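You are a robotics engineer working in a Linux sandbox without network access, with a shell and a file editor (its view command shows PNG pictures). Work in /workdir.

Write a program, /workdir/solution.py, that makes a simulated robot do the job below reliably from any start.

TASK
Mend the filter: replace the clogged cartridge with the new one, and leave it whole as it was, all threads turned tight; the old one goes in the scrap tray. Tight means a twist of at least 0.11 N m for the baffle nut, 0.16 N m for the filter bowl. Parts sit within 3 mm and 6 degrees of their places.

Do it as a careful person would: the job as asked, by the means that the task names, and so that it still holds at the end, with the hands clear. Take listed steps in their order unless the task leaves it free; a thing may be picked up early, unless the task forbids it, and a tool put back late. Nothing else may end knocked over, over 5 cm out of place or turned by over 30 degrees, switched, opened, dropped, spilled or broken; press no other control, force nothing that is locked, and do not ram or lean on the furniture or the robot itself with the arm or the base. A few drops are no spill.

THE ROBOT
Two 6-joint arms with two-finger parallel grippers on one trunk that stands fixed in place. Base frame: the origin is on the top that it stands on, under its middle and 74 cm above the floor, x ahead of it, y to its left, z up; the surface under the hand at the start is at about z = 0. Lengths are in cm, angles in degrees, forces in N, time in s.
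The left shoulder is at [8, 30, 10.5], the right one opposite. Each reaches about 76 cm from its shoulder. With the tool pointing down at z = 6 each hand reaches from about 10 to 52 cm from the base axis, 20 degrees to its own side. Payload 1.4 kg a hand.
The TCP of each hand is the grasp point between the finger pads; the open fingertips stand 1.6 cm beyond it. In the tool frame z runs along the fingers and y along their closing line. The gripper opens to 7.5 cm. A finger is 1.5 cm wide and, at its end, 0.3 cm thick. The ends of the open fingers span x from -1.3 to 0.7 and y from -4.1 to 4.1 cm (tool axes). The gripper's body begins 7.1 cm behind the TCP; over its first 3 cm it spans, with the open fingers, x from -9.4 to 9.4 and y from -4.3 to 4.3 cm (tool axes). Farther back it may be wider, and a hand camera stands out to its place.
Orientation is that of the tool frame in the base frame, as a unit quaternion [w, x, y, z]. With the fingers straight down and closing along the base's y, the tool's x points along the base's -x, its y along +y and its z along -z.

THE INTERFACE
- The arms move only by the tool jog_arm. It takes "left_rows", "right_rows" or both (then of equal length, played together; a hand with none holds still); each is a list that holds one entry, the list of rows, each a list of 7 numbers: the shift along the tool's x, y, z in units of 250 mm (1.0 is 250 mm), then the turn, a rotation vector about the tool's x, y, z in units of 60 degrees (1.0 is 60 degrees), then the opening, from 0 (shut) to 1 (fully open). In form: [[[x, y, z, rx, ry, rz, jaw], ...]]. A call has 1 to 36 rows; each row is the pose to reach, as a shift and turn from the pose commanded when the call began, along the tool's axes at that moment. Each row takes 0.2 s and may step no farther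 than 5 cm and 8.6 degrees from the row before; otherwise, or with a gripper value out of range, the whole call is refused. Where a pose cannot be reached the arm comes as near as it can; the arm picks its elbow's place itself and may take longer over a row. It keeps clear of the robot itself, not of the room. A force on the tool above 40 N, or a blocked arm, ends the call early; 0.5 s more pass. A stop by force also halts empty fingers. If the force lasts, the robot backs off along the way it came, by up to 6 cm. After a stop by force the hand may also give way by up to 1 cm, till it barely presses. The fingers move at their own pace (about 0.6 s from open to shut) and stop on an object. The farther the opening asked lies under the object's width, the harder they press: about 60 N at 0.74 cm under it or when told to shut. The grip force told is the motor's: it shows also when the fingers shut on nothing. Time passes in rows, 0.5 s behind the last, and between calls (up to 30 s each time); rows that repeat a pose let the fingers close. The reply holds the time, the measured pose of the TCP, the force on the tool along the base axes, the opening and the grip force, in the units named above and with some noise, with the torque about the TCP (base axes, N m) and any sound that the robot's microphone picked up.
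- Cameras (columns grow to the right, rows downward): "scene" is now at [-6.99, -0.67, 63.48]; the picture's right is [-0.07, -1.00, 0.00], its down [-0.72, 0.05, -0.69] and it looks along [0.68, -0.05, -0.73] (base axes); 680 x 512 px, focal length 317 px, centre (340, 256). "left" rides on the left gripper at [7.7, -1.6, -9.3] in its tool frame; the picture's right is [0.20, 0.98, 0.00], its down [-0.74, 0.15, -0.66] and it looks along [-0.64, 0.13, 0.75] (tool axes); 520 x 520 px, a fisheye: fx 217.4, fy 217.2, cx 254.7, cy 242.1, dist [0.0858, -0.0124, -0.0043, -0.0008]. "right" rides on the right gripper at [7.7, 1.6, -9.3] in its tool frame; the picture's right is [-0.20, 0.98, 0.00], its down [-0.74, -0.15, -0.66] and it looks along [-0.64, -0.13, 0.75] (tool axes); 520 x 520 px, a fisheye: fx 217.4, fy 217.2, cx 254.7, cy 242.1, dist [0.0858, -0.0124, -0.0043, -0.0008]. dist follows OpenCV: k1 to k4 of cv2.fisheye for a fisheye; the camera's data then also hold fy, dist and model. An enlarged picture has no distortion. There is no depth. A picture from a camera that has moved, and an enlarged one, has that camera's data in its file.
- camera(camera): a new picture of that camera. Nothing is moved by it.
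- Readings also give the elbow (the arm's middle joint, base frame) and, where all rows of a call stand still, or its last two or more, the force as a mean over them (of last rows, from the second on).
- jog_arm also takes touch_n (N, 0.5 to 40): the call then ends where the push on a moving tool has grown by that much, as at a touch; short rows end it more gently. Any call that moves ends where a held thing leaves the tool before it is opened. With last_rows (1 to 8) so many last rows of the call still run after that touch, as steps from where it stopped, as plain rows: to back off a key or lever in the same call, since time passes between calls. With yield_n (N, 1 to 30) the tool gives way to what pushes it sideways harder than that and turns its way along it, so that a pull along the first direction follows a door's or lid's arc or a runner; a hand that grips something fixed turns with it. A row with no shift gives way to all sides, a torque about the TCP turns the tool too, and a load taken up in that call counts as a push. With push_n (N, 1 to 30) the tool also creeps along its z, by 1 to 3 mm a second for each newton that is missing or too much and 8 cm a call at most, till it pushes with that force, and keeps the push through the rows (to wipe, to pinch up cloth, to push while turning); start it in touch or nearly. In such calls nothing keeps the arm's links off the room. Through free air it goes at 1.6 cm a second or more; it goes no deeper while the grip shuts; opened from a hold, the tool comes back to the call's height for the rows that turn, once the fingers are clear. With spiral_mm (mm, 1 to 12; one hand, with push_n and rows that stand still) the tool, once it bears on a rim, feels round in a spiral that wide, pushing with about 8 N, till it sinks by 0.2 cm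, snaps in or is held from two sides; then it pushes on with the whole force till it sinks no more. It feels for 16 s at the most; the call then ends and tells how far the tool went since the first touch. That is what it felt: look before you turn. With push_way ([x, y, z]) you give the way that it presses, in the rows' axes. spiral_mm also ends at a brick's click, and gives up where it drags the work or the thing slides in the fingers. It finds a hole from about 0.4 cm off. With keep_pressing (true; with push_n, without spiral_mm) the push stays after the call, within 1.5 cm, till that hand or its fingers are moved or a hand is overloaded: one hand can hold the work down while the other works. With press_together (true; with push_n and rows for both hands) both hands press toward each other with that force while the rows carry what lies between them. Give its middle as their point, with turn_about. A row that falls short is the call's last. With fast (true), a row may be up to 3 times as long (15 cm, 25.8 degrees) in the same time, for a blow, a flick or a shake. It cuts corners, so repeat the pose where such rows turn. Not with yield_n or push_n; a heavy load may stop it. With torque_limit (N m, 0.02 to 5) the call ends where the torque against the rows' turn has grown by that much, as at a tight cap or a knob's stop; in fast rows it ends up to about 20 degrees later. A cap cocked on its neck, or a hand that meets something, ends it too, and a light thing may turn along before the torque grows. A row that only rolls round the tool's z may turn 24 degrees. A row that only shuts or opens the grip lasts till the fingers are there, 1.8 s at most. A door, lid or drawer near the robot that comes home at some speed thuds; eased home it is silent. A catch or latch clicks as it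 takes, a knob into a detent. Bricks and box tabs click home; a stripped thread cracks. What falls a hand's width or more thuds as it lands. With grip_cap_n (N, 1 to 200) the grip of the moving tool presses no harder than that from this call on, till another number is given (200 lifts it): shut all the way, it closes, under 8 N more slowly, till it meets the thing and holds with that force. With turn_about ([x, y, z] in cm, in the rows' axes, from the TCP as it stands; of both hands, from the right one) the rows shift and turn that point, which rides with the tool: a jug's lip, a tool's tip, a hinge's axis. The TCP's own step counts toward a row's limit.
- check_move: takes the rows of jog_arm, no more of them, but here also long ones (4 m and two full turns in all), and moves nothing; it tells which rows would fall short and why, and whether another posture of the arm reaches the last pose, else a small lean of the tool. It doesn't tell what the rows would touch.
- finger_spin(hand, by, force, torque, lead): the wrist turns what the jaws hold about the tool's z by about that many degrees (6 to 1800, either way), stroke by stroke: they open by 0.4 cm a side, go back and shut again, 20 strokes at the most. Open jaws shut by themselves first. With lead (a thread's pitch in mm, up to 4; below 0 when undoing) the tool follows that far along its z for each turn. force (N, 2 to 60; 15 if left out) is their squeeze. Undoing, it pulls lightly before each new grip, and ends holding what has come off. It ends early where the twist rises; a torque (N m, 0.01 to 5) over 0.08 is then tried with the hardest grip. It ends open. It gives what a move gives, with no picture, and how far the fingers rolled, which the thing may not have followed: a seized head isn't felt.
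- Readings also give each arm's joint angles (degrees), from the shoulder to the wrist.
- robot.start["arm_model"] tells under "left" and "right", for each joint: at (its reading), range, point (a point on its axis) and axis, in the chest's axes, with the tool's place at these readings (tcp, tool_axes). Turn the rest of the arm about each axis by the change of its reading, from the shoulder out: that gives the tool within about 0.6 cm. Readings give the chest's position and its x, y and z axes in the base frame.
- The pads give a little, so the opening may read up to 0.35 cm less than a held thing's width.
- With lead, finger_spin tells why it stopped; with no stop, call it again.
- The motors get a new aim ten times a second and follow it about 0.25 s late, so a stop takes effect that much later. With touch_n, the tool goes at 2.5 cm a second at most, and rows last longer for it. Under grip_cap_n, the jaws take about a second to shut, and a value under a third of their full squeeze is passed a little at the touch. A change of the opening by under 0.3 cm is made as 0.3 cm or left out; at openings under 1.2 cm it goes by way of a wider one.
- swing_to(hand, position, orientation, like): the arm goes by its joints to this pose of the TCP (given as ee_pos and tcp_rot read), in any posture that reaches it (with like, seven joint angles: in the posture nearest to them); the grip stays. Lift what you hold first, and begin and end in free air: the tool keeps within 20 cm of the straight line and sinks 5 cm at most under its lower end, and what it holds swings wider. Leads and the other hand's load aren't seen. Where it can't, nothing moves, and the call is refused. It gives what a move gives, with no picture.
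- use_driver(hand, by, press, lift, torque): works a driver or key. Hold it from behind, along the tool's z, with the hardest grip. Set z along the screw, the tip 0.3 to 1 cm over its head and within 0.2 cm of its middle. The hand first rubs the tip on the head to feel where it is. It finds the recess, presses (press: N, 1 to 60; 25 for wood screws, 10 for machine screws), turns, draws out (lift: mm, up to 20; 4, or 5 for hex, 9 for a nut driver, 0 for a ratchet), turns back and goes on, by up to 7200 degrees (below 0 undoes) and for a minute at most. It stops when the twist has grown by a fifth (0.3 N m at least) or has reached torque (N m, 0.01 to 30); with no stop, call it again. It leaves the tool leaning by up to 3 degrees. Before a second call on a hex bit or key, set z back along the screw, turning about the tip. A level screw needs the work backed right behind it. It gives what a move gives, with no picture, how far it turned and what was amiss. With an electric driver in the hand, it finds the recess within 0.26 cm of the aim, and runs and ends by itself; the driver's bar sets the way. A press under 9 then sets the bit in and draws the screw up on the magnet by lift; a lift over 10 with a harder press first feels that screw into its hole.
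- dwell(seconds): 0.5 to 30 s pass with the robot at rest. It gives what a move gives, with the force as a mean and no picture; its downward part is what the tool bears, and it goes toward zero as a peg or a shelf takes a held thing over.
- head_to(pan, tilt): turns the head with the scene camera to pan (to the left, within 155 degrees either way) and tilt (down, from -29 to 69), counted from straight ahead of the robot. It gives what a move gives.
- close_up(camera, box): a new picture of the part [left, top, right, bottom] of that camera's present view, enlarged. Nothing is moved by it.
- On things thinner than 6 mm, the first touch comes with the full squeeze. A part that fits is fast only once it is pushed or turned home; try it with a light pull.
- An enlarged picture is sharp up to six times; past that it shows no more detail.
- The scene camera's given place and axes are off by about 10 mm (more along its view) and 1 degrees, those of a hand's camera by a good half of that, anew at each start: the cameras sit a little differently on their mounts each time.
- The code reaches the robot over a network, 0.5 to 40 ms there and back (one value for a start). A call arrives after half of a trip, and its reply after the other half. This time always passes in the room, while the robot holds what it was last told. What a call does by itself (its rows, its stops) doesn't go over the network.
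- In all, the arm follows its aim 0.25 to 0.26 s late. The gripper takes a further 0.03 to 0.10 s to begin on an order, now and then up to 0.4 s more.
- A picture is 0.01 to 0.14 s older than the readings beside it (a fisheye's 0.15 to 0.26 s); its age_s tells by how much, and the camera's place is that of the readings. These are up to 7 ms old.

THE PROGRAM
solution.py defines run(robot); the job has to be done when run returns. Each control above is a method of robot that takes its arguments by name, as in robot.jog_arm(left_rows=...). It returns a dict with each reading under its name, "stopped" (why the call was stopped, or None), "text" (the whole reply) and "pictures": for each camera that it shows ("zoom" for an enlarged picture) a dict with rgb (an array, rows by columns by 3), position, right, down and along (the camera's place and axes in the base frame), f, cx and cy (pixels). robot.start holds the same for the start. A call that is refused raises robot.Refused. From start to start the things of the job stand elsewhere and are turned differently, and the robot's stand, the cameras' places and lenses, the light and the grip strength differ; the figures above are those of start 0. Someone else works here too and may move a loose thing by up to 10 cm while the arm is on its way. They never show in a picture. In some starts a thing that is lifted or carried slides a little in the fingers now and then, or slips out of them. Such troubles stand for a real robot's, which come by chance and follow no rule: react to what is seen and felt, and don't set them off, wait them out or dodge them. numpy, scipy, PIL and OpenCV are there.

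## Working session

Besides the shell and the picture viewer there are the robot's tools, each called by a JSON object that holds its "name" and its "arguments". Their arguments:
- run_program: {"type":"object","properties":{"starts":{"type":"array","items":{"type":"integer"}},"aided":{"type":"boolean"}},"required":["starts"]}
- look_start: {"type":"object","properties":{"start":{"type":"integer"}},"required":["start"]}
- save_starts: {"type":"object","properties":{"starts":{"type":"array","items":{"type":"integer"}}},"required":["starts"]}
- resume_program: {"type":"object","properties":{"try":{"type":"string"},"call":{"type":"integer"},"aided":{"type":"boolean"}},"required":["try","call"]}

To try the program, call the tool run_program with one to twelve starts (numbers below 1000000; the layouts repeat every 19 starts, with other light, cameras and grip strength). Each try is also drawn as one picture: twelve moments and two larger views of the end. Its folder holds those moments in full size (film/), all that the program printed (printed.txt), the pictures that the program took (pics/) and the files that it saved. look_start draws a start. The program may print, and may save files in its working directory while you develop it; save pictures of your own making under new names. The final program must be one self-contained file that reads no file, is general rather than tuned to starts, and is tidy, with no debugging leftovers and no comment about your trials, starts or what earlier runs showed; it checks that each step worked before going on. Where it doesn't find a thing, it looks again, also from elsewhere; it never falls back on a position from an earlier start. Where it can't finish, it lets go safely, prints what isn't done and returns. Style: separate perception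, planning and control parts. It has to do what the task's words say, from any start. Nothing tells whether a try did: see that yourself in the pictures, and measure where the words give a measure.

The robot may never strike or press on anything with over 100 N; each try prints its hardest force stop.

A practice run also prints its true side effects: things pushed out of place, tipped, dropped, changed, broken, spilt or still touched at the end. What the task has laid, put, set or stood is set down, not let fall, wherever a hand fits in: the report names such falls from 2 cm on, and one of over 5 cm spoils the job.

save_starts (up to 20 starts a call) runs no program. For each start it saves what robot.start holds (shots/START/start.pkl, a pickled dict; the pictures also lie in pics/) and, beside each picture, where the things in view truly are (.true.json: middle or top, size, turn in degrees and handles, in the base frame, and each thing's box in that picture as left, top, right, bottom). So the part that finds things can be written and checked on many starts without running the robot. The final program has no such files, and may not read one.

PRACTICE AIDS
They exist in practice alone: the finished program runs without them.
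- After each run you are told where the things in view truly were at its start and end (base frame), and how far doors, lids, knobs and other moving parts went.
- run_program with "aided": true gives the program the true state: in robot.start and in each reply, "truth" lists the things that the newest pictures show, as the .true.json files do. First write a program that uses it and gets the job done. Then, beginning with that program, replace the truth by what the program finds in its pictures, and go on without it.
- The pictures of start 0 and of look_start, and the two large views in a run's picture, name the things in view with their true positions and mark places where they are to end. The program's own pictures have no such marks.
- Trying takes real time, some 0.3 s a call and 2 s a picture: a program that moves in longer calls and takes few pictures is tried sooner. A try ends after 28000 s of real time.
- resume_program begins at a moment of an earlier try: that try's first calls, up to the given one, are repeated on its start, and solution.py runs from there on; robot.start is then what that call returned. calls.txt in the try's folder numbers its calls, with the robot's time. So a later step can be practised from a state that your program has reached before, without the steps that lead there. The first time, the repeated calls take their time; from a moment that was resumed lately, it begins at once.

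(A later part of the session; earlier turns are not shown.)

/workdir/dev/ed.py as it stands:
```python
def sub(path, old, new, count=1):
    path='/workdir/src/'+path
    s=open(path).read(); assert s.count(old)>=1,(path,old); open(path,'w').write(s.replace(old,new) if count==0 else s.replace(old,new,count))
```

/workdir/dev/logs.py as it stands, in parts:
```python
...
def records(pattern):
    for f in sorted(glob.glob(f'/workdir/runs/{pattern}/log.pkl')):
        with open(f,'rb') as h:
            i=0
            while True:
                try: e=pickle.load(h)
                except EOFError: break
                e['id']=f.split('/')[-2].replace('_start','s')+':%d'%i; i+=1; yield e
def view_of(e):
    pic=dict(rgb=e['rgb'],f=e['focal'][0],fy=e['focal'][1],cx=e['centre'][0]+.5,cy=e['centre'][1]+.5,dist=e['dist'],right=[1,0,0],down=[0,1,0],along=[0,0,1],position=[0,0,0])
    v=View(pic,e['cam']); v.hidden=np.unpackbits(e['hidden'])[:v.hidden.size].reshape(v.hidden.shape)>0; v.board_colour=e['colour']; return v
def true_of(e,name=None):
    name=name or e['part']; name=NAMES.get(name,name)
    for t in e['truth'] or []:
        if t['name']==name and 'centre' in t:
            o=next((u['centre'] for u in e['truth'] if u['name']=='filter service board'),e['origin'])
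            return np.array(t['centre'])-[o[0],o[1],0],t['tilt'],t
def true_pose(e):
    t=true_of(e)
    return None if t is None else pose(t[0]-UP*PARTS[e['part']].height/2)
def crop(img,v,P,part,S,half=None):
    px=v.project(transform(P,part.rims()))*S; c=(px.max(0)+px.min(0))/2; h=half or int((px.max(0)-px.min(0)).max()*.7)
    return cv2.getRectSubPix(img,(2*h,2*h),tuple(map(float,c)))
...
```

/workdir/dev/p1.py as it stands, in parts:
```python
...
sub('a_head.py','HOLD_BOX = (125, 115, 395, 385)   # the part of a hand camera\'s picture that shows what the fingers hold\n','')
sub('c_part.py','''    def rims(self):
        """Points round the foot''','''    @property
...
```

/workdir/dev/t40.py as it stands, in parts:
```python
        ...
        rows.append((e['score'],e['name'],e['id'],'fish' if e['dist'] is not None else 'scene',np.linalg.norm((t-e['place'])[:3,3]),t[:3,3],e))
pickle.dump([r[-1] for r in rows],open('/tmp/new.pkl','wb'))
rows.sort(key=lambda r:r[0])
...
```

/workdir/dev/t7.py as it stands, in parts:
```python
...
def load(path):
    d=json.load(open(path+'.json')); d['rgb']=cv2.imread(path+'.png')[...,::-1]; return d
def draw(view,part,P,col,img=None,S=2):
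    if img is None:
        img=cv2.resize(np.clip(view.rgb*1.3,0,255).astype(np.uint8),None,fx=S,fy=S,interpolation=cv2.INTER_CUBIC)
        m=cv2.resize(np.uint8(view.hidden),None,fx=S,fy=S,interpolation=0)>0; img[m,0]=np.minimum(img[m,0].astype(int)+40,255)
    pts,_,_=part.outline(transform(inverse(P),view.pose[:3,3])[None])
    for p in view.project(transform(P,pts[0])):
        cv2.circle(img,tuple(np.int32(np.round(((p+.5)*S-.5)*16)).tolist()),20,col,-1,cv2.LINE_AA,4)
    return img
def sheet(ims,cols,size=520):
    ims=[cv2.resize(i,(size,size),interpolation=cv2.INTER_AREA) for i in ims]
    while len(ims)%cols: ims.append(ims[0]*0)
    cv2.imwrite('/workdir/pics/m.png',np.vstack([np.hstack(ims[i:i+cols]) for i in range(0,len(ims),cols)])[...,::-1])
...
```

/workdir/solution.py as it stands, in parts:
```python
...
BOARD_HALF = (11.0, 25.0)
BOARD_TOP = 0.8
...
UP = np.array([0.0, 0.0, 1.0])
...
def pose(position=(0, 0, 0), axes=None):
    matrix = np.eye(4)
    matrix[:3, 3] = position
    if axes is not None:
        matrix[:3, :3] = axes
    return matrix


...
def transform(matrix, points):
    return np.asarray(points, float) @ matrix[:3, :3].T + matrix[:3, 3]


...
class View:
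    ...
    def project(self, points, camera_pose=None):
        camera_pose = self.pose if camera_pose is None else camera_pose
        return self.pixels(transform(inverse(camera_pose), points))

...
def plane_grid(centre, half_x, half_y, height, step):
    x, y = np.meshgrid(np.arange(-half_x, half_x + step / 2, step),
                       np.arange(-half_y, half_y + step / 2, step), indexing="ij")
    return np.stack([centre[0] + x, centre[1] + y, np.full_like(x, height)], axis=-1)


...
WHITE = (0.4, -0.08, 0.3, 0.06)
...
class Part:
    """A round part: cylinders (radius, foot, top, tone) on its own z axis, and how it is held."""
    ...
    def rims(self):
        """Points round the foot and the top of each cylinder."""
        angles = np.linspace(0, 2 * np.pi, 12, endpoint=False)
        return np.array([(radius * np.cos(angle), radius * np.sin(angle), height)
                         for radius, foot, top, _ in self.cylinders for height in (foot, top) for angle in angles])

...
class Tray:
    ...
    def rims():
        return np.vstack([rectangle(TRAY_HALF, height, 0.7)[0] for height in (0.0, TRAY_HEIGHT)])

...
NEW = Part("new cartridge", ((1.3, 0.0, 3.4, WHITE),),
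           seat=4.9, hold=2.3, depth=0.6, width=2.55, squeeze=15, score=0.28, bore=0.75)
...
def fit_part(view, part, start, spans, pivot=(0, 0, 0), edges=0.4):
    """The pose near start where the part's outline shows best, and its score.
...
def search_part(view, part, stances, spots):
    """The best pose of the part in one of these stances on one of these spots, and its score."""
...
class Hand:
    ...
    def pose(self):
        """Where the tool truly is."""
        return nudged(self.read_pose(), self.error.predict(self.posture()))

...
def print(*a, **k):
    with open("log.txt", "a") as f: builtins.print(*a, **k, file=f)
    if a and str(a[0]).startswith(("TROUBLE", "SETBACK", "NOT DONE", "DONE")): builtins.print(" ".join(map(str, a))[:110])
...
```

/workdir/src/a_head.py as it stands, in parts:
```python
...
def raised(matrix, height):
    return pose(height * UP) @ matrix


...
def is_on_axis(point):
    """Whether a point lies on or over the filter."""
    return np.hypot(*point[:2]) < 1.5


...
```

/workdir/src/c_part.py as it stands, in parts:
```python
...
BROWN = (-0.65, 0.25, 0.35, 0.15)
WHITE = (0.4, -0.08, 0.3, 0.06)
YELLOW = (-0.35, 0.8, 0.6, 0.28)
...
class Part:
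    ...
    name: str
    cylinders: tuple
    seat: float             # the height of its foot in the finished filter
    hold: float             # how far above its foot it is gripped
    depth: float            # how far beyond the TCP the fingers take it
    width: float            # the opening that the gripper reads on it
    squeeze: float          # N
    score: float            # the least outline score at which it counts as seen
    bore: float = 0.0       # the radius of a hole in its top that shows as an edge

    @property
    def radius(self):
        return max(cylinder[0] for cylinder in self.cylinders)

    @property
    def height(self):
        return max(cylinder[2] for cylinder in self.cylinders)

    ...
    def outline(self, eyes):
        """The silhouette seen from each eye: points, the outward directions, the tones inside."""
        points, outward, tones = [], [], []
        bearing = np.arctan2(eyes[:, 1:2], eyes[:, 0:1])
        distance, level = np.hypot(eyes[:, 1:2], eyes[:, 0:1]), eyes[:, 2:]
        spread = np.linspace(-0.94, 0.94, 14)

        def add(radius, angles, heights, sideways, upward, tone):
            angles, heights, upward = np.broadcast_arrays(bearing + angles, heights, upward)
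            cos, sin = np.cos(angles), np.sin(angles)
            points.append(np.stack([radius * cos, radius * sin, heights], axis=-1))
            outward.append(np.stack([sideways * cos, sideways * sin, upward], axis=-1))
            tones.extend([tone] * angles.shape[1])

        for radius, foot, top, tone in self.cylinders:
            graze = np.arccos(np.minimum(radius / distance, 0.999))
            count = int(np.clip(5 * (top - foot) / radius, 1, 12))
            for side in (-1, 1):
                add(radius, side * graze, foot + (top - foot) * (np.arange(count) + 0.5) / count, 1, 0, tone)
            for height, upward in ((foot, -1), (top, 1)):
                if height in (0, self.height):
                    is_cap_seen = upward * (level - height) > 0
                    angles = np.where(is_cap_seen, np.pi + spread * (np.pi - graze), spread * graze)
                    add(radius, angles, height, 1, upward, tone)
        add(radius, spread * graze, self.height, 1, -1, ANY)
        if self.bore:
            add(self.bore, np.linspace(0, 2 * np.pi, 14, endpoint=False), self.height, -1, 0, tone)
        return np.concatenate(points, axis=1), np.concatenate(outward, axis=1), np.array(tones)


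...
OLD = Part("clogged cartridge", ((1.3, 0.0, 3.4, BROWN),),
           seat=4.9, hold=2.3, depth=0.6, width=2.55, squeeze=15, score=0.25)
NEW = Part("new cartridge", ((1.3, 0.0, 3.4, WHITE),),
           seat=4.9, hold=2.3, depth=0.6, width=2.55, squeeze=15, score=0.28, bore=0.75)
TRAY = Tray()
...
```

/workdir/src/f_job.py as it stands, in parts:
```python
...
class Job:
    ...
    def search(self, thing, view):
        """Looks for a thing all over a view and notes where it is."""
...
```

View /workdir/pics/m.png

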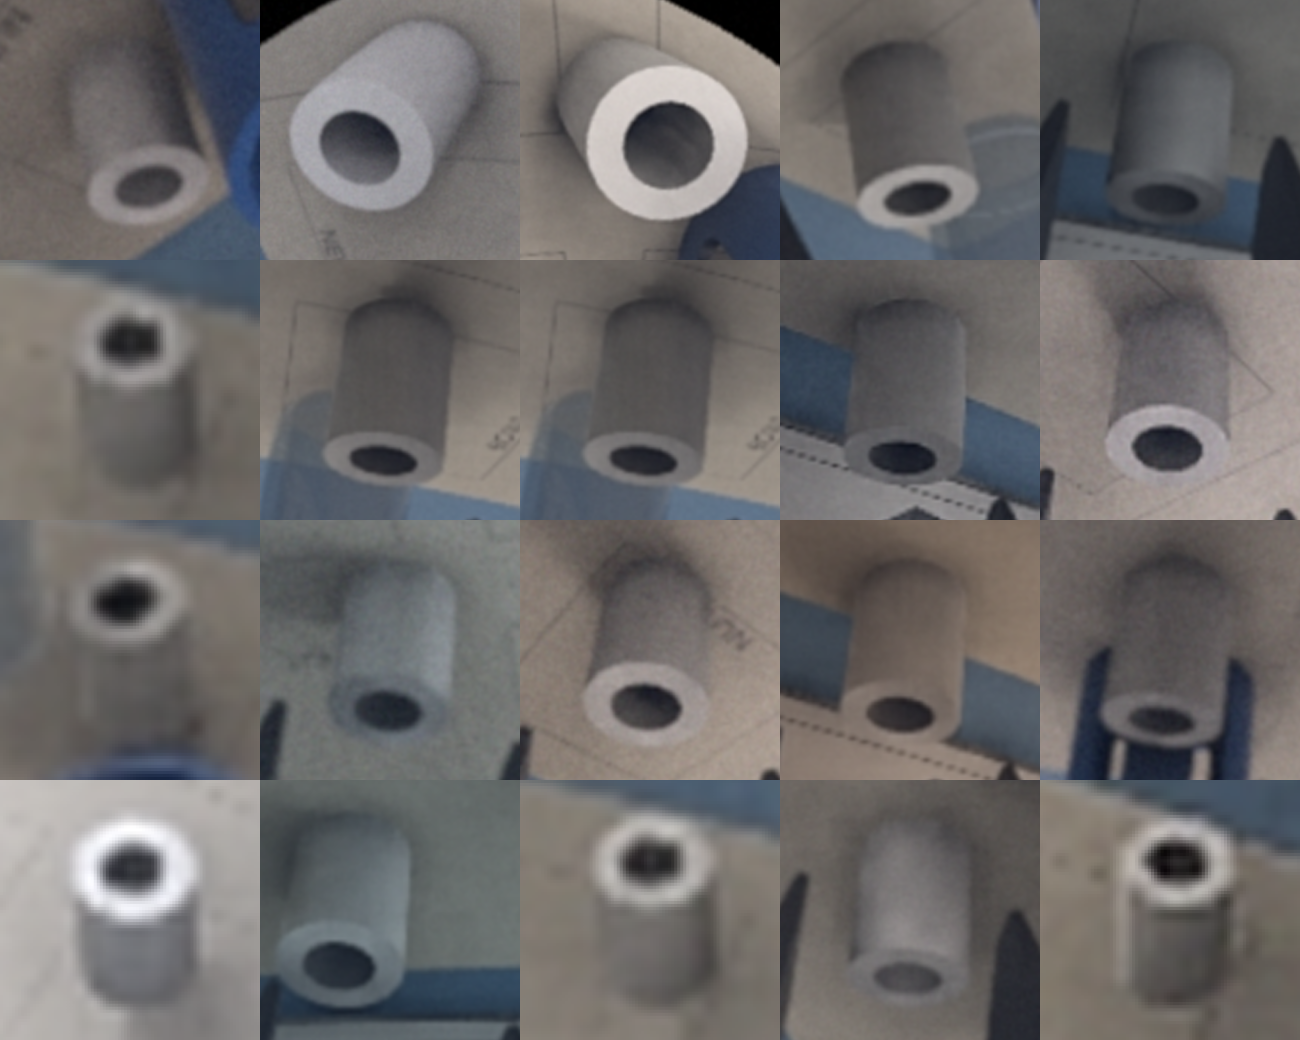

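```bash
cd /workdir/dev; cat > t41.py <<'E'
from logs import *
rng=np.random.default_rng(0)
S=[]
for e in records('03[1-4]*'):
    t=true_of(e,'new cartridge')
    if t is None or t[1]>2 or abs(t[0][2]-2.5)>.1 or e['colour'] is None: continue
    own=e.get('part')=='new cartridge' and e['name'] in('confirm','search')
    if not own and (e['dist'] is not None and rng.random()>.06): continue
    if e['name']=='search' and e['part']=='scrap tray': continue
    e['true']=pose(t[0]-1.7*UP); e['own']=own
    v=view_of(e); px=v.project(transform(e['true'],NEW.rims()))
    e['seen']=(map_coordinates(v.hidden,px.T[::-1],order=0,cval=1)==0).mean()
    S.append(e)
print(len(S),sum(e['own'] for e in S),sum(e['dist'] is None for e in S))
pickle.dump(S,open('/tmp/new.pkl','wb'))
E
python3 t41.py
cat > t42.py <<'E'
from logs import *
import solution as so, dataclasses
S=pickle.load(open('/tmp/new.pkl','rb'))
S=[e for e in S if e['own']]
spots=plane_grid((0, 0), 13, 28, BOARD_TOP, .5).reshape(-1, 3)
spots = spots[np.abs(spots[:, :2]).max(axis=1) > 3.8]
spots[np.any(np.abs(spots[:, :2]) > BOARD_HALF, axis=1), 2] = 0
def variant(wall,ring,nb):
    class P(Part):
        def outline(self,eyes):
            p,o,t=Part.outline(dataclasses.replace(NEW,cylinders=((1.3,0,3.4,wall),),bore=0),eyes)
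            a=np.linspace(0,2*np.pi,nb,endpoint=False); r=np.c_[np.cos(a),np.sin(a),0*a]
            n=len(eyes)
            return np.concatenate([p,np.tile(r*.75+3.4*UP,(n,1,1))],1),np.concatenate([o,np.tile(-r,(n,1,1))],1),np.vstack([t,np.tile(ring,(nb,1))])
    return P(**dataclasses.asdict(NEW))
V={'old':NEW,
 'a':variant((0,-.1,1.0,.06),(.8,0,.6,np.inf),14),
 'b':variant((0,-.1,1.0,.06),(.8,0,.6,np.inf),28),
 'c':variant(WHITE,(.8,0,.6,np.inf),28),
 'd':variant((0,-.1,1.0,.06),(.4,-.1,.5,.12),28),
}
import sys
names=sys.argv[1:] or V
R={k:[] for k in names}
for e in S:
    v=view_of(e)
    far=spots[np.linalg.norm(spots-e['true'][:3,3],axis=1)>3]
    for k in names:
        p=V[k]
        P,s=fit_part(v,p,e['true']@pose((.3,-.3,0)),(1,1,0,0,0,0))
        F,f=search_part(v,p,[np.eye(4)],far)
        R[k].append((s,np.linalg.norm((P-e['true'])[:3,3]),f,e['dist'] is None))
for k in names:
    r=np.array(R[k])
    for sc in(0,1):
        q=r[r[:,3]==sc]
        print(k,'scene' if sc else 'fish ',len(q),'true',np.percentile(q[:,0],[0,5,25,50]),'err',np.percentile(q[:,1],[50,90,100]),'false',np.percentile(q[:,2],[50,75,95,100]),'wrong',(q[:,2]>q[:,0]).sum())
E
(python3 t42.py old a b > /tmp/o1 & python3 t42.py c d > /tmp/o2; wait); cat /tmp/o1 /tmp/o2
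```

```text
286 100 158
old fish  50 true [0.23 0.27 0.37 0.44] err [0.12 0.38 1.03] false [0.22 0.26 0.3  0.36] wrong 3
old scene 50 true [0.29 0.35 0.42 0.44] err [0.15 0.29 0.35] false [0.23 0.25 0.27 0.29] wrong 0
a fish  50 true [0.37 0.39 0.44 0.47] err [0.09 0.38 1.05] false [0.25 0.28 0.3  0.36] wrong 0
a scene 50 true [0.4  0.47 0.5  0.52] err [0.05 0.1  0.23] false [0.3  0.32 0.35 0.37] wrong 0
b fish  50 true [0.38 0.4  0.46 0.5 ] err [0.09 0.38 1.05] false [0.21 0.24 0.26 0.36] wrong 0
b scene 50 true [0.46 0.52 0.55 0.57] err [0.05 0.09 0.17] false [0.36 0.38 0.41 0.43] wrong 0
c fish  50 true [0.29 0.32 0.39 0.45] err [0.11 0.38 1.04] false [0.17 0.23 0.26 0.3 ] wrong 0
c scene 50 true [0.34 0.4  0.46 0.49] err [0.11 0.15 0.23] false [0.29 0.31 0.32 0.34] wrong 0
d fish  50 true [0.39 0.42 0.48 0.51] err [0.09 0.39 1.05] false [0.22 0.24 0.3  0.35] wrong 0
d scene 50 true [0.47 0.52 0.55 0.57] err [0.05 0.08 0.15] false [0.35 0.37 0.4  0.41] wrong 0
```

```bash
cd /workdir/dev; cat > t43.py <<'E'
import glob,re,collections,numpy as np,sys
D=collections.defaultdict(list)
for f in sorted(sum((glob.glob(f'/workdir/runs/{p}*/log.txt') for p in sys.argv[1:]),[])):
    L=open(f).read().split('\n'); step=''
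    for i,l in enumerate(L):
        if l.startswith('STEP'): step=l.split()[1]; n=0
        m=re.match(r'\s+(CONFIRM|SEARCH) ([a-z ]+) \[(.*?)\] score (\S+)(?: ERR \[(.*?)\])?',l)
        if m:
            p=np.array(m[3].split(),float); err=np.array(m[5].split(),float) if m[5] else np.zeros(3)
            last=L[i+1].startswith('STEP') or L[i+2].startswith('STEP end')
            D[(m[1],m[2],step,'mounted' if np.hypot(*p[:2])<1.5 else 'loose','last' if last else '')].append((float(m[4]),np.hypot(*err[:2]),abs(err[2])))
    
np.set_printoptions(precision=2,suppress=True)
for k in sorted(D):
    r=np.array(D[k]); print(*k,len(r),np.sort(r[:,0])[:4],'med %.2f'%np.median(r[:,0]),'err',np.percentile(r[:,1],[50,95,100]))
E
python3 t43.py 031 032 034; cat t30.py
```

```text
CONFIRM baffle nut put_on loose  35 [0.02 0.02 0.02 0.04] med 0.56 err [ 0.28  8.78 12.84]
CONFIRM baffle nut put_on mounted  74 [0.47 0.48 0.49 0.49] med 0.56 err [0.11 0.19 0.22]
CONFIRM baffle nut put_on mounted last 22 [0.52 0.55 0.55 0.55] med 0.57 err [0.08 0.15 0.15]
CONFIRM baffle nut take_off loose last 26 [0.49 0.55 0.56 0.56] med 0.57 err [0.26 0.49 0.95]
CONFIRM baffle nut take_off mounted  260 [0.45 0.46 0.47 0.47] med 0.55 err [0.09 0.2  0.3 ]
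CONFIRM bowl guard  mounted  72 [0.15 0.2  0.25 0.43] med 0.54 err [0.11 0.51 1.41]
CONFIRM bowl guard put_on loose  23 [0.52 0.59 0.62 0.62] med 0.64 err [0.1  0.26 0.33]
CONFIRM bowl guard put_on mounted last 22 [0.52 0.52 0.52 0.52] med 0.54 err [0.14 0.21 0.24]
CONFIRM bowl guard take_off loose last 28 [0.19 0.59 0.59 0.61] med 0.66 err [0.11 0.24 1.84]
CONFIRM bowl guard take_off mounted  222 [0.27 0.39 0.41 0.42] med 0.52 err [0.15 0.34 1.35]
CONFIRM clogged cartridge take_off loose last 26 [0.16 0.18 0.19 0.2 ] med 0.39 err [0.21 0.74 0.81]
CONFIRM clogged cartridge take_off mounted  52 [0.28 0.3  0.31 0.38] med 0.55 err [0.17 0.27 0.43]
CONFIRM filter bowl put_on loose  23 [0.49 0.5  0.51 0.52] med 0.56 err [0.09 0.16 0.16]
CONFIRM filter bowl put_on mounted  44 [0.26 0.31 0.33 0.33] med 0.43 err [0.32 0.54 0.88]
CONFIRM filter bowl put_on mounted last 22 [0.38 0.38 0.4  0.4 ] med 0.42 err [0.09 0.15 0.16]
CONFIRM filter bowl take_off loose last 26 [0.5  0.53 0.55 0.56] med 0.57 err [0.09 0.17 0.19]
CONFIRM filter bowl take_off mounted  163 [0.02 0.34 0.35 0.35] med 0.46 err [ 0.22  0.5  11.47]
CONFIRM new cartridge put_on loose  33 [0.02 0.02 0.06 0.07] med 0.43 err [0.11 8.49 9.09]
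CONFIRM new cartridge put_on mounted last 25 [0.47 0.49 0.49 0.5 ] med 0.56 err [0.13 0.2  0.23]
CONFIRM scrap tray take_off loose  26 [0.64 0.66 0.68 0.69] med 0.74 err [0.11 0.31 0.82]
SEARCH baffle nut put_on loose  14 [0.19 0.19 0.19 0.21] med 0.44 err [ 0.23 10.3  13.51]
SEARCH bowl guard take_off loose  5 [0.1  0.13 0.17 0.18] med 0.17 err [ 1.04 29.76 36.93]
SEARCH bowl guard take_off mounted  1 [0.16] med 0.16 err [13.41 13.41 13.41]
SEARCH new cartridge  loose  13 [0.24 0.39 0.4  0.41] med 0.45 err [ 0.15  4.6  11.01]
SEARCH new cartridge  loose last 24 [0.36 0.36 0.37 0.39] med 0.44 err [0.14 0.29 0.32]
SEARCH new cartridge put_on loose  6 [0.25 0.29 0.36 0.38] med 0.37 err [ 0.29  9.91 13.09]
SEARCH scrap tray  loose  36 [0.67 0.67 0.67 0.68] med 0.70 err [0.12 0.27 0.31]
from logs import *
import collections
res=collections.defaultdict(list)
def slide(view,part,expected,edges,span):
    start=raised(expected,0.3-span)
    place,score=fit_part(view,part,start,(0.1,0.1,span,0,0,0),edges=edges)
    return place,score
for e in records(sys.argv[1]):
    if e['name'] not in('hold','holdfish'): continue
    part=PARTS[e['part']]; v=view_of(e); t=true_of(e)
    for edges in (0.4,0.85):
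        P,s=slide(v,part,e['expected'],edges,2.2 if part.height>5 else 1.4)
        res[part.name,e['name'],edges].append(((P-e['expected'])[2,3],transform(P,[0,0,part.height/2])[2]-t[0][2] if t else np.nan,s))
for k in sorted(res):
    a=np.array(res[k]); print(k,len(a),'dz',np.percentile(a[:,0],[0,10,50,90,100]),'err',np.nanpercentile(a[:,1],[0,10,50,90,100]),'score',np.percentile(a[:,2],[0,50,100]))
```

```bash
cd /workdir; grep -E "CONFIRM (bowl guard|filter bowl).*score 0\.[012]" runs/03[124]*/log.txt | cut -c1-160; echo; grep -E "STEP|PLAN|CONFIRM|SEARCH|SETBACK|TROUBLE|TRUE|set down|RISE" runs/032_start23/log.txt | cut -c1-150 | head -50; grep -h "CONFIRM baffle nut.*score 0\.[01]" -A6 runs/034*/log.txt | grep -E "CONFIRM|SEARCH" | cut -c1-120
```

```text
runs/031_start4/log.txt:  CONFIRM bowl guard [-1.   -0.03  5.  ] score 0.15 ERR [-1.   -0.03  0.  ] y-90.0 t0
runs/031_start4/log.txt:  CONFIRM bowl guard [-1.    0.54  5.  ] score 0.20 ERR [-1.    0.54  0.  ] y-90.0 t0
runs/031_start4/log.txt:  CONFIRM bowl guard [-1.  1.  5.] score 0.25 ERR [-1.  1.  0.] y-90.0 t0
runs/031_start4/log.txt:  CONFIRM bowl guard [7.42 9.54 0.8 ] score 0.19 ERR [ 1.72 -0.66 -4.2 ] y-74.0 t0
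runs/031_start4/log.txt:  CONFIRM filter bowl [-0.9   0.89  4.3 ] score 0.02 ERR [-6.7  -9.31  0.  ] y-76.0 t0
runs/032_start36/log.txt:  CONFIRM bowl guard [-1.   0.5  5. ] score 0.27 ERR [-1.   0.5  0. ] y-90.0 t0
runs/034_start53/log.txt:  CONFIRM filter bowl [0.38 0.02 4.87] score 0.26 ERR [ 0.38  0.02 -0.03] y64.0 t0

  SEARCH scrap tray [  4.25 -17.49   0.8 ] score 0.71 ERR [-0.25  0.01 -0.  ] y-90.0 t0
  SEARCH new cartridge [-4.11 15.29  0.8 ] score 0.44 ERR [0.09 0.09 0.  ] y-107.0 t0
STEP take_off bowl guard t18 cpu 1 head (array([0. , 0. , 5.2]), -90.0, 0)
  CONFIRM bowl guard [-0.99  0.92  5.  ] score 0.51 ERR [-0.99  0.92  0.  ] y-90.0 t0
  CONFIRM bowl guard [-0.13  0.34  5.  ] score 0.53 ERR [-0.13  0.34  0.  ] y-90.0 t0
  CONFIRM bowl guard [-0.07  0.27  5.  ] score 0.48 ERR [-0.07  0.27  0.  ] y-90.0 t0
  CONFIRM bowl guard [-0.03  0.06  5.  ] score 0.54 ERR [-0.03  0.06  0.  ] y-90.0 t0
  CONFIRM bowl guard [-0.08  0.11  5.  ] score 0.53 ERR [-0.08  0.11  0.  ] y-90.0 t0
  CONFIRM bowl guard [-0.15  0.13  5.  ] score 0.49 ERR [-0.15  0.13  0.  ] y-90.0 t0
PLAN bowl guard left lean 28 yaw -46 merit 0.92
  CONFIRM bowl guard [0.13 0.1  5.  ] score 0.52 ERR [ 0.13  0.1  -0.1 ] y-90.0 t0
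  CONFIRM bowl guard [0.22 0.12 5.  ] score 0.45 ERR [ 0.22  0.12 -0.1 ] y-90.0 t0
  RISE 0.00 [0.  0.  5.2]
SETBACK the bowl guard slipped out of the fingers t93
  TRUE bowl guard [13.4 -0.6  3.7] -86.0 78
  TRUE filter bowl [ 8.9 -0.3  3.4] -93.0 103
  TRUE baffle nut [ 8.9 -0.3  3.4] -93.0 103
  TRUE cartridge [-4.2 15.2  2.5] -107.0 0
  TRUE clogged cartridge [ 6.5 -0.2  3.9] -93.0 103
  TRUE filter head [ 5.1 -0.2  4.2] -93.0 103
  TRUE scrap tray [  4.5 -17.5   2.2] -90.0 0
SETBACK lost bowl guard t93
  TRUE bowl guard [13.4 -0.6  3.7] -86.0 78
  TRUE filter bowl [ 8.9 -0.3  3.4] -93.0 103
  TRUE baffle nut [ 8.9 -0.3  3.4] -93.0 103
  TRUE cartridge [-4.2 15.2  2.5] -107.0 0
  TRUE clogged cartridge [ 6.5 -0.2  3.9] -93.0 103
  TRUE filter head [ 5.1 -0.2  4.2] -93.0 103
  TRUE scrap tray [  4.5 -17.5   2.2] -90.0 0
  SEARCH bowl guard [13.6   0.42  0.  ] score 0.18 ERR [ 0.2   1.02 -0.8 ] y-86.0 t78
  SEARCH bowl guard [13.6  -0.59  0.  ] score 0.27 ERR [ 0.2   0.01 -0.8 ] y-86.0 t78
  SEARCH bowl guard [13.6   0.47  0.  ] score 0.13 ERR [ 0.2   1.07 -0.8 ] y-86.0 t78
  SEARCH bowl guard [ 0.    0.   10.59] score 0.16 ERR [-13.4    0.6    9.79] y-86.0 t78
  SEARCH bowl guard [13.6  -1.56  0.  ] score 0.17 ERR [ 0.2  -0.96 -0.8 ] y-86.0 t78
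  SEARCH bowl guard [-12.37 -27.05   0.  ] score 0.10 ERR [-25.77 -26.45  -0.8 ] y-86.0 t78
TROUBLE the bowl guard is not to be found t124
  TRUE bowl guard [13.4 -0.6  3.7] -86.0 78
  TRUE filter bowl [ 8.9 -0.3  3.4] -93.0 103
  TRUE cartridge [-4.2 15.2  2.5] -107.0 0
  TRUE filter head [ 5.1 -0.2  4.2] -93.0 103
  TRUE scrap tray [  4.5 -17.5   2.2] -90.0 0
```

```bash
cd /workdir; grep -B14 -m1 "SETBACK" runs/032_start23/log.txt | cut -c1-220; echo; grep -B10 -A12 -m1 "SETBACK" runs/033_start39/log.txt | cut -c1-220; ls runs/032_start23 runs/032_start23/film; cat runs/032_start23/printed.txt | head -30
```

```text
   l t73 1 [-0.29 0.35 16.43 y-46 l28 s0] lag [-0.10 0.14 0.02|0.2 0.0 0.0] F -2 3 -1.2 Tz -0.05 w 7.46 0 
   l t74 1 [-0.16 0.18 16.36 y-46 l28 s0] lag [0.04 -0.02 -0.05|0.3 -0.0 0.1] F -3 3 -1.7 Tz -0.01 w 7.46 0 
   l t78 14 [-0.15 0.19 9.63 y-46 l28 s0] lag [0.04 -0.01 0.01|-0.1 -0.1 0.1] F 0 -1 1.0 Tz 0.0 w 7.46 0 
  fix l [0.10 -0.08 0.05|0.1 0.1 -0.1] sd 0.22
  CONFIRM bowl guard [0.22 0.12 5.  ] score 0.45 ERR [ 0.22  0.12 -0.1 ] y-90.0 t0
   l t80 1 [-0.13 0.06 9.59 y-46 l28 s-0] lag [0.07 -0.15 -0.04|0.1 0.1 -0.0] F -1 1 -1.1 Tz 0.02 w 7.46 0 
   l t81 1 [-0.19 0.20 9.57 y-46 l28 s-0] lag [0.01 -0.01 -0.06|0.1 0.2 -0.0] F 2 -3 0.7 Tz 0.03 w 7.46 0 
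   l t82 1 [-0.27 0.23 9.59 y-45 l28 s-0] lag [-0.07 0.01 -0.04|-0.0 0.2 0.1] F 0 -1 0.3 Tz 0.0 w 4.99 26 
  fix l [0.02 0.28 0.05|-0.1 0.3 -0.1] sd 0.23
   l t84 5 [-0.28 0.35 10.54 y-46 l28 s-0] lag [0.02 0.01 -0.07|0.0 0.1 0.0] F -0 0 -1.8 Tz 0.02 w 4.99 27 
  fix l [0.01 0.11 0.02|0.1 0.2 0.0] sd 0.23
  RISE 0.00 [0.  0.  5.2]
   l t88 11 [-0.31 0.43 19.43 y-45 l28 s-0] lag [-0.02 0.05 0.15|-0.1 -0.2 0.2] F -2 3 -2.2 Tz 0.01 w 4.92 30 
   l t93 15 [5.66 11.29 8.23 y-29 l28 s-0] lag [-0.58 -1.16 1.84|-0.3 0.1 -1.9] F 0 -0 -2.7 Tz 0.05 w 0.0 13 stopped in row 14 (left hand): the held thing left the tool
SETBACK the bowl guard slipped out of the fingers t93

  fix l [0.10 0.16 0.02|-0.2 0.1 -0.0] sd 0.24
  CONFIRM bowl guard [0.18 0.02 5.  ] score 0.43 ERR [ 0.18  0.02 -0.1 ] y-88.0 t0
   l t126 1 [-0.22 0.22 9.54 y-47 l28 s-0] lag [-0.03 0.01 -0.09|0.0 0.3 0.1] F -1 1 -0.2 Tz -0.01 w 7.45 0  
   l t127 1 [-0.21 0.20 9.57 y-47 l28 s0] lag [-0.01 -0.01 -0.06|0.1 0.1 -0.0] F 0 -0 -0.7 Tz -0.03 w 7.45 0  
   l t129 1 [-0.14 0.15 9.64 y-47 l28 s-0] lag [0.06 -0.06 0.01|-0.1 -0.1 0.1] F 0 -0 0.2 Tz 0.0 w 4.99 26  
  fix l [-0.01 0.10 -0.00|0.0 0.2 -0.1] sd 0.24
   l t131 5 [-0.11 0.23 10.54 y-47 l28 s0] lag [0.06 0.05 -0.09|0.1 0.1 0.0] F 0 -0 -1.8 Tz 0.01 w 4.99 26  IN ERR [ 0.03  0.08 -0.1 ] y-88.0 t0
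  fix l [0.03 0.20 0.02|-0.1 0.2 -0.0] sd 0.23
  RISE -0.02 [0.  0.  5.2]
   l t134 12 [-0.20 0.26 18.71 y-47 l29 s-0] lag [-0.09 -0.01 -0.61|-0.6 -0.4 0.0] F -0 2 -1.0 Tz -0.02 w 3.04 0 stopped in row 12 (left hand): the held thing left the tool IN ERR [-0.06  0.2   8.98] y-90.0 t0
SETBACK the bowl guard slipped out of the fingers t134
  TRUE bowl guard [ 0.  -0.1  8. ] -90.0 0
  TRUE filter bowl [0. 0. 9.] -89.0 0
  TRUE baffle nut [0. 0. 9.] -90.0 0
  TRUE cartridge [0.5 7.5 2.5] -15.0 0
  TRUE clogged cartridge [0.  0.  6.6] -90.0 0
  TRUE filter head [0.  0.  5.2] -90.0 0
  TRUE scrap tray [  4.5 -17.5   2.2] -90.0 0
SETBACK lost bowl guard t134
  TRUE bowl guard [ 0.  -0.1  8. ] -90.0 0
  TRUE filter bowl [0. 0. 9.] -89.0 0
  TRUE baffle nut [0. 0. 9.] -90.0 0
  TRUE cartridge [0.5 7.5 2.5] -15.0 0
runs/032_start23:
calls.txt
film
film.png
log.pkl
log.txt
pics
printed.txt
solution.py

runs/032_start23/film:
00_0s.png
01_15s.png
02_29s.png
03_43s.png
04_55s.png
05_69s.png
06_88s.png
07_93s.png
08_103s.png
09_108s.png
10_125s.png
11_125s.png
SETBACK the bowl guard slipped out of the fingers t93
SETBACK lost bowl guard t93
TROUBLE the bowl guard is not to be found t124
```

```bash
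cd /workdir; cat runs/03*/log.txt | grep -o "heard: [a-z ,]*" | sort | uniq -c; grep -h "heard" runs/034_start5[0-3]/log.txt | cut -c1-200; cat runs/03[24]*/log.txt | grep -oE "stopped[^;]*" | sed -E 's/row [0-9]+//; s/IN ERR.*//; s/[0-9.]+/N/g' | sort | uniq -c; head -c 1500 runs/034_start50/calls.txt
```

```text
     32 heard: pop
    128 heard: pop 
     12 heard: snap
     32 heard: snap 
     24 heard: thud 
   l t62 1 [0.16 -0.18 10.37 y-71 l59 s0] lag [-0.98 1.16 -2.01|3.5 5.4 2.5] F -2 4 -5.6 Tz 0.04 w 4.96 59 heard: pop !heard: pop 
   r t62 1 [0.06 -0.16 13.21 y110 l72 s0] lag [-0.08 1.33 3.52|8.0 -2.6 4.1] F -1 -4 16.1 Tz -0.02 w 0.69 23 heard: pop !heard: pop 
   l t1192 1 [-0.11 -0.03 9.59 y-12 l20 s-0] lag [0.80 -0.37 0.64|-1.0 -2.2 -0.0] F 1 -0 15.9 Tz 0.06 w 4.96 59 heard: snap !heard: snap IN ERR [ 0.14 -0.07 -0.12] y-89.0 t0
   l t65 1 [0.13 -0.22 10.61 y-71 l60 s0] lag [-0.94 0.92 -1.67|2.4 5.2 2.0] F -1 2 -7.1 Tz 0.09 w 4.93 51 heard: pop !heard: pop 
   r t65 1 [0.18 -0.24 13.10 y109 l72 s0] lag [-0.05 1.23 3.05|7.1 -2.1 3.3] F -0 -1 14.4 Tz -0.09 w 1.18 24 heard: pop !heard: pop 
   l t1218 1 [-0.37 0.14 9.42 y-32 l28 s-0] lag [1.21 -0.78 1.09|-2.3 -3.8 0.0] F -2 0 15.8 Tz 0.04 w 5.1 51 heard: snap !heard: snap IN ERR [-0.17  0.01 -0.18] y-91.0 t0
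   l t58 1 [0.11 -0.16 10.18 y-71 l59 s0] lag [-0.89 0.92 -1.75|2.7 4.6 1.4] F -1 3 -1.0 Tz 0.06 w 4.96 56 heard: pop !heard: pop 
   r t58 1 [0.14 -0.37 13.09 y109 l72 s0] lag [-0.12 0.92 2.47|5.9 -1.3 3.0] F -1 -2 12.5 Tz -0.05 w 1.25 22 heard: pop !heard: pop 
   l t1154 1 [-0.23 0.26 9.54 y-38 l28 s-0] lag [0.70 -0.52 0.62|-1.6 -2.1 -0.3] F -2 1 11.0 Tz -0.02 w 5.05 55 heard: snap !heard: snap IN ERR [-0.06  0.11 -0.08] y-89.0 t0
   l t60 1 [0.11 -0.26 10.66 y-70 l59 s0] lag [-1.11 1.36 -2.65|5.1 5.9 1.8] F -3 4 -5.5 Tz 0.02 w 4.94 57 heard: pop !heard: pop 
   r t60 1 [0.06 -0.25 13.35 y110 l73 s0] lag [-0.49 1.24 3.21|8.7 -0.3 4.1] F -2 -2 17.5 Tz -0.04 w 0.67 46 heard: pop !heard: pop 
   l t1137 1 [-0.39 0.26 9.44 y-43 l28 s0] lag [0.52 -0.59 0.64|-1.6 -2.1 0.3] F -1 2 14.4 Tz -0.06 w 4.94 56 heard: snap !heard: snap IN ERR [-0.11  0.01 -0.17] y-87.0 t0
     19 stopped in  (left hand): TOUCH
     17 stopped in  (left hand): TOUCH 
      9 stopped in  (left hand): the held thing left the tool
     11 stopped in  (left hand): the held thing left the tool 
     22 stopped in  (left hand): the torque grew by the amount asked
     20 stopped in  (left hand): the torque grew by the amount asked 
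      1 stopped in  (right hand): TOUCH
      2 stopped in  (right hand): TOUCH 
      2 stopped in  (right hand): the held thing left the tool
1 1.9 s jog_arm
2 3.8 s jog_arm
3 3.9 s close_up
4 7.8 s jog_arm
5 7.9 s camera
6 9.7 s jog_arm
7 11.6 s jog_arm
8 11.6 s close_up
9 18.2 s jog_arm
10 20.8 s jog_arm
11 20.8 s camera
12 24.7 s jog_arm
13 32.4 s jog_arm
14 33.7 s jog_arm
15 33.7 s camera
16 35.4 s jog_arm
17 35.4 s camera
18 37.9 s jog_arm
19 37.9 s camera
20 39.2 s jog_arm
21 40.3 s jog_arm
22 41.4 s jog_arm
23 43.4 s jog_arm
24 47.5 s jog_arm
25 47.5 s camera
26 49.2 s jog_arm
27 49.2 s camera
28 52.7 s jog_arm
29 52.7 s camera
30 54.0 s jog_arm
31 55.4 s jog_arm
32 56.5 s jog_arm
33 57.6 s jog_arm
34 58.8 s jog_arm
35 59.9 s jog_arm
36 61.0 s jog_arm
37 62.1 s jog_arm
38 65.0 s jog_arm
39 66.0 s jog_arm
40 67.9 s jog_arm
41 68.8 s jog_arm
42 70.7 s jog_arm
43 77.8 s jog_arm
44 78.9 s jog_arm
45 82.2 s jog_arm
46 82.3 s camera
47 83.5 s jog_arm
48 87.3 s jog_arm
49 87.3 s camera
50 89.2 s jog_arm
51 89.2 s camera
52 91.2 s jog_arm
53 91.2 s camera
54 94.6 s jog_arm
55 99.1 s jog_arm
56 99.1 s camera
57 100.4 s jog_arm
58 102.5 s jog_arm
59 104.0 s jog_arm
60 105.6 s jog_arm
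61 107.1 s jog_arm
62 108.8 s jog_arm
63 110.4 s jog_arm
64 110.4 s camera
65 114.1 s jog_arm
66 114.2 s camera
67 115.5 s jog_arm
68 119.6 s jog_arm
69 119.6 s camera
70 121.0 s jog_arm
71 122.1 s jog_arm
72 123.0 s jog_arm
73 125.7 s jog_arm
74 125.8 s camera
75 127.1 s jog_arm
76 128.4 s jog_arm
77 133.0 s jog_arm
78 133.0 s camera
79 134.0 s jog_arm
80 138.5 s jog_arm
81 138.6 s camera
82 140.1 s jog_arm
83 144.6 s jog_arm
84 145.5 s 
```

```bash
cd /workdir/dev; cat > t44.py <<'E'
from logs import *
import dataclasses, collections
def variant(part,wall,ring,nb):
    class P(Part):
        def outline(self,eyes):
            p,o,t=Part.outline(dataclasses.replace(part,cylinders=((1.3,0,3.4,wall),),bore=0),eyes)
            a=np.linspace(0,2*np.pi,nb,endpoint=False); r=np.c_[np.cos(a),np.sin(a),0*a]
            n=len(eyes)
            return np.concatenate([p,np.tile(r*.75+3.4*UP,(n,1,1))],1),np.concatenate([o,np.tile(-r,(n,1,1))],1),np.vstack([t,np.tile(ring,(nb,1))])
    return P(**dataclasses.asdict(part))
V={OLD.name:dict(old=OLD,bore=variant(OLD,BROWN,(-.25,.25,.5,.3),24)),NEW.name:dict(old=NEW,bore=variant(NEW,(0,-.1,1.0,.06),(.4,-.1,.5,.12),24))}
R=collections.defaultdict(list); ims=[]
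for e in records('03[24]*'):
    if e.get('part') not in V or e['name'] not in('confirm','hold'): continue
    t=true_pose(e)
    if t is None: continue
    v=view_of(e)
    for k,p in V[e['part']].items():
        if e['name']=='hold':
            reach=p.slack/2+.3
            P,s=fit_part(v,p,raised(e['expected'],.3-reach),(.1,.1,reach,0,0,0),edges=.6); err=(P-t)[2,3]; w='hold'
        else:
            P,s=fit_part(v,p,t@pose((.2,-.2,0)),(1,1,0,0,0,0)); err=np.linalg.norm((P-t)[:2,3]); w='mounted' if is_on_axis(t[:3,3]) else 'loose'
        R[e['part'],w,k].append((s,err))
    if e['part']==OLD.name and w=='loose' and len(ims)<10:
        ims.append(crop(draw(v,p,P,(0,255,0),S=4),v,t,OLD,4))
for k in sorted(R):
    r=np.array(R[k]); print(k,len(r),'score',np.percentile(r[:,0],[0,10,50]),'err',np.percentile(r[:,1],[0,10,50,90,100]))
sheet(ims,5,260)
E
python3 t44.py
```

```text
('clogged cartridge', 'hold', 'bore') 23 score [0.32 0.35 0.39] err [-0.08 -0.02  0.06  0.22  0.39]
('clogged cartridge', 'hold', 'old') 23 score [0.39 0.41 0.45] err [-0.09 -0.07  0.01  0.23  0.37]
('clogged cartridge', 'loose', 'bore') 23 score [0.24 0.26 0.45] err [0.06 0.07 0.15 0.28 0.35]
('clogged cartridge', 'loose', 'old') 23 score [0.16 0.2  0.39] err [0.05 0.11 0.19 0.71 0.81]
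('clogged cartridge', 'mounted', 'bore') 46 score [0.27 0.35 0.5 ] err [0.03 0.07 0.13 0.2  0.23]
('clogged cartridge', 'mounted', 'old') 46 score [0.3  0.39 0.55] err [0.06 0.1  0.17 0.23 0.34]
('new cartridge', 'hold', 'bore') 44 score [0.15 0.25 0.35] err [-0.52  0.02  0.13  0.23  0.29]
('new cartridge', 'hold', 'old') 44 score [0.14 0.26 0.31] err [-0.53 -0.04  0.1   0.16  0.23]
('new cartridge', 'loose', 'bore') 27 score [0.41 0.47 0.5 ] err [0.01 0.04 0.09 0.15 0.39]
('new cartridge', 'loose', 'old') 27 score [0.27 0.31 0.46] err [0.02 0.05 0.11 0.17 0.38]
('new cartridge', 'mounted', 'bore') 22 score [0.54 0.55 0.58] err [0.04 0.07 0.11 0.17 0.19]
('new cartridge', 'mounted', 'old') 22 score [0.48 0.49 0.56] err [0.08 0.09 0.14 0.17 0.23]
```

```bash
cd /workdir/dev; python3 - <<'E'
from ed import sub
sub('c_part.py','WHITE = (0.4, -0.08, 0.3, 0.06)','WHITE = (0.0, -0.1, 1.0, 0.06)')
sub('c_part.py','''    bore: float = 0.0       # the radius of a hole in its top that shows as an edge
''','''    bore: tuple = ()        # the radius of a dark hole in its top, and the tone round that
''')
sub('c_part.py','''            add(self.bore, np.linspace(0, 2 * np.pi, 14, endpoint=False), self.height, -1, 0, tone)''','''            add(self.bore[0], np.linspace(0, 2 * np.pi, 24, endpoint=False), self.height, -1, 0, self.bore[1])''')
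sub('c_part.py','squeeze=15, score=0.25)','squeeze=15, score=0.22, bore=(0.75, LIT_BROWN))')
sub('c_part.py','score=0.28, bore=0.75)','score=0.3, bore=(0.75, LIT_WHITE))')
sub('c_part.py','WHITE = (0.0, -0.1, 1.0, 0.06)\n','LIT_BROWN = (-0.25, 0.25, 0.5, 0.3)\nWHITE = (0.0, -0.1, 1.0, 0.06)\nLIT_WHITE = (0.4, -0.1, 0.5, 0.12)\n')
E
./build.sh; cat > t45.py <<'E'
from logs import *
rows=[]
for e in records('034*'):
    if e.get('part')!=NEW.name or e['name']!='hold': continue
    t=true_pose(e); v=view_of(e); p=NEW
    reach=p.slack/2+.3
    P,s=fit_part(v,p,raised(e['expected'],.3-reach),(.1,.1,reach,0,0,0),edges=.6)
    rows.append((s,e['id'],(P-t)[:3,3],(e['expected']-t)[:3,3],true_of(e)[1],crop(draw(v,p,P,(0,255,0),S=4),v,t,p,4)))
rows.sort(key=lambda r:r[0])
for r in rows: print('%.2f'%r[0],*r[1:5])
sheet([r[-1] for r in rows[:8]],4,320)
E
python3 t45.py
```

```text
0.16 034s55:40 [-0.04  0.05 -0.54] [-0.02 -0.05  0.  ] 0
0.24 034s55:41 [-0.22  0.2   0.22] [-0.1   0.13  0.17] 0
0.28 034s52:39 [-0.16  0.18  0.17] [-0.08  0.11  0.03] 0
0.28 034s52:38 [-0.14  0.15  0.16] [-0.07  0.08  0.02] 0
0.31 034s39:41 [-0.03  0.21  0.21] [0.   0.11 0.08] 0
0.32 034s57:38 [-0.06  0.03  0.13] [ 0.01 -0.05  0.02] 1
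0.33 034s39:40 [-0.    0.07  0.22] [ 0.04 -0.02  0.13] 0
0.33 034s58:38 [-0.    0.15  0.21] [0.01 0.04 0.06] 0
0.34 034s23:38 [-0.08  0.05  0.18] [-0.01 -0.04  0.06] 2
0.34 034s57:39 [-0.06  0.11  0.1 ] [ 0.01  0.03 -0.03] 1
0.35 034s50:38 [-0.21  0.08  0.17] [-0.2   0.04  0.04] 0
0.36 034s51:39 [-0.15  0.1   0.14] [-0.16  0.05  0.02] 1
0.37 034s54:38 [-0.    0.17  0.15] [0.06 0.09 0.09] 0
0.37 034s53:38 [-0.02  0.22  0.13] [-0.03  0.23  0.13] 1
0.37 034s51:38 [-0.09  0.    0.08] [-0.16 -0.07  0.01] 1
0.37 034s50:39 [-0.17  0.04  0.1 ] [-0.15  0.04 -0.02] 0
0.38 034s53:39 [-0.08  0.43  0.29] [-0.05  0.34  0.22] 0
0.38 034s58:39 [-0.06  0.2   0.17] [-0.04  0.1   0.06] 1
0.38 034s23:39 [-0.08  0.1   0.21] [-0.01  0.01  0.08] 2
0.38 034s54:39 [-0.02  0.15  0.18] [0.05 0.07 0.1 ] 0
0.43 034s56:38 [-0.09  0.24  0.23] [0.   0.2  0.14] 0
0.43 034s56:39 [-0.11  0.25  0.23] [-0.03  0.22  0.14] 0
```

View /workdir/pics/m.png

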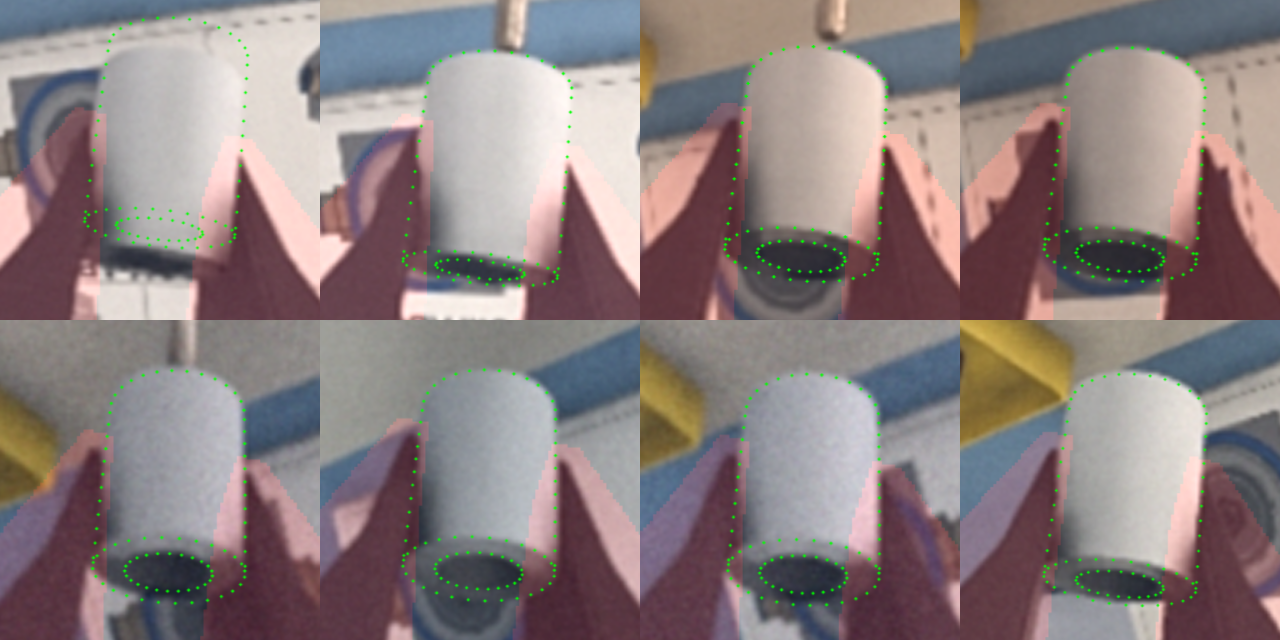

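```bash
cd /workdir/dev; cat > t46.py <<'E'
from logs import *
import re
for d in sorted(glob.glob('/workdir/runs/03[124]*')):
    run=d.split('/')[-1]
    steps=[(int(re.search(r' t(\d+)',l)[1]),' '.join(l.split()[1:4])) for l in open(d+'/log.txt') if l.startswith('STEP')]
    last={}
    for e in records(run):
        for n in ('new cartridge','baffle nut','scrap tray','bowl guard','filter bowl'):
            t=true_of(e,n)
            if t is None: continue
            p=t[0]
            if n in last and np.linalg.norm(p-last[n][0])>1.5 and abs(p[2]-last[n][0][2])<.2 and p[2]<5.7:
                print(run,n,last[n][0],'t%.0f'%last[n][1],'->',p,'t%.0f'%e['t'],[s for s in steps if s[0]<=e['t']][-1:])
            last[n]=(p,e['t'])
E
python3 t46.py
```

```text
031_start2 baffle nut [-8.1 20.9  1.6] t693 -> [-2.1 19.4  1.6] t698 [(693, 'put_on baffle nut')]
031_start8 baffle nut [-7.7  8.6  1.6] t722 -> [1.3 6.9 1.6] t726 [(722, 'put_on baffle nut')]
032_start21 baffle nut [-7.5 -7.   1.6] t627 -> [ -4.6 -15.2   1.6] t630 [(627, 'put_on baffle nut')]
032_start31 baffle nut [6.6 8.3 1.6] t623 -> [ 5.5 13.3  1.6] t626 [(623, 'put_on baffle nut')]
032_start32 new cartridge [-0.7  7.4  2.5] t607 -> [ 4.8 10.9  2.5] t612 [(607, 'put_on new cartridge')]
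034_start39 new cartridge [0.5 8.  2.5] t563 -> [-3.5 14.4  2.5] t567 [(549, 'take_off clogged cartridge')]
034_start39 new cartridge [-3.5 14.4  2.5] t567 -> [-4.4 15.9  2.5] t582 [(549, 'take_off clogged cartridge')]
034_start55 new cartridge [ 4.9 10.3  2.5] t585 -> [-2.5 15.   2.5] t590 [(585, 'put_on new cartridge')]
034_start59 new cartridge [6.6 8.6 2.5] t583 -> [ 5.9 16.2  2.5] t588 [(583, 'put_on new cartridge')]
```

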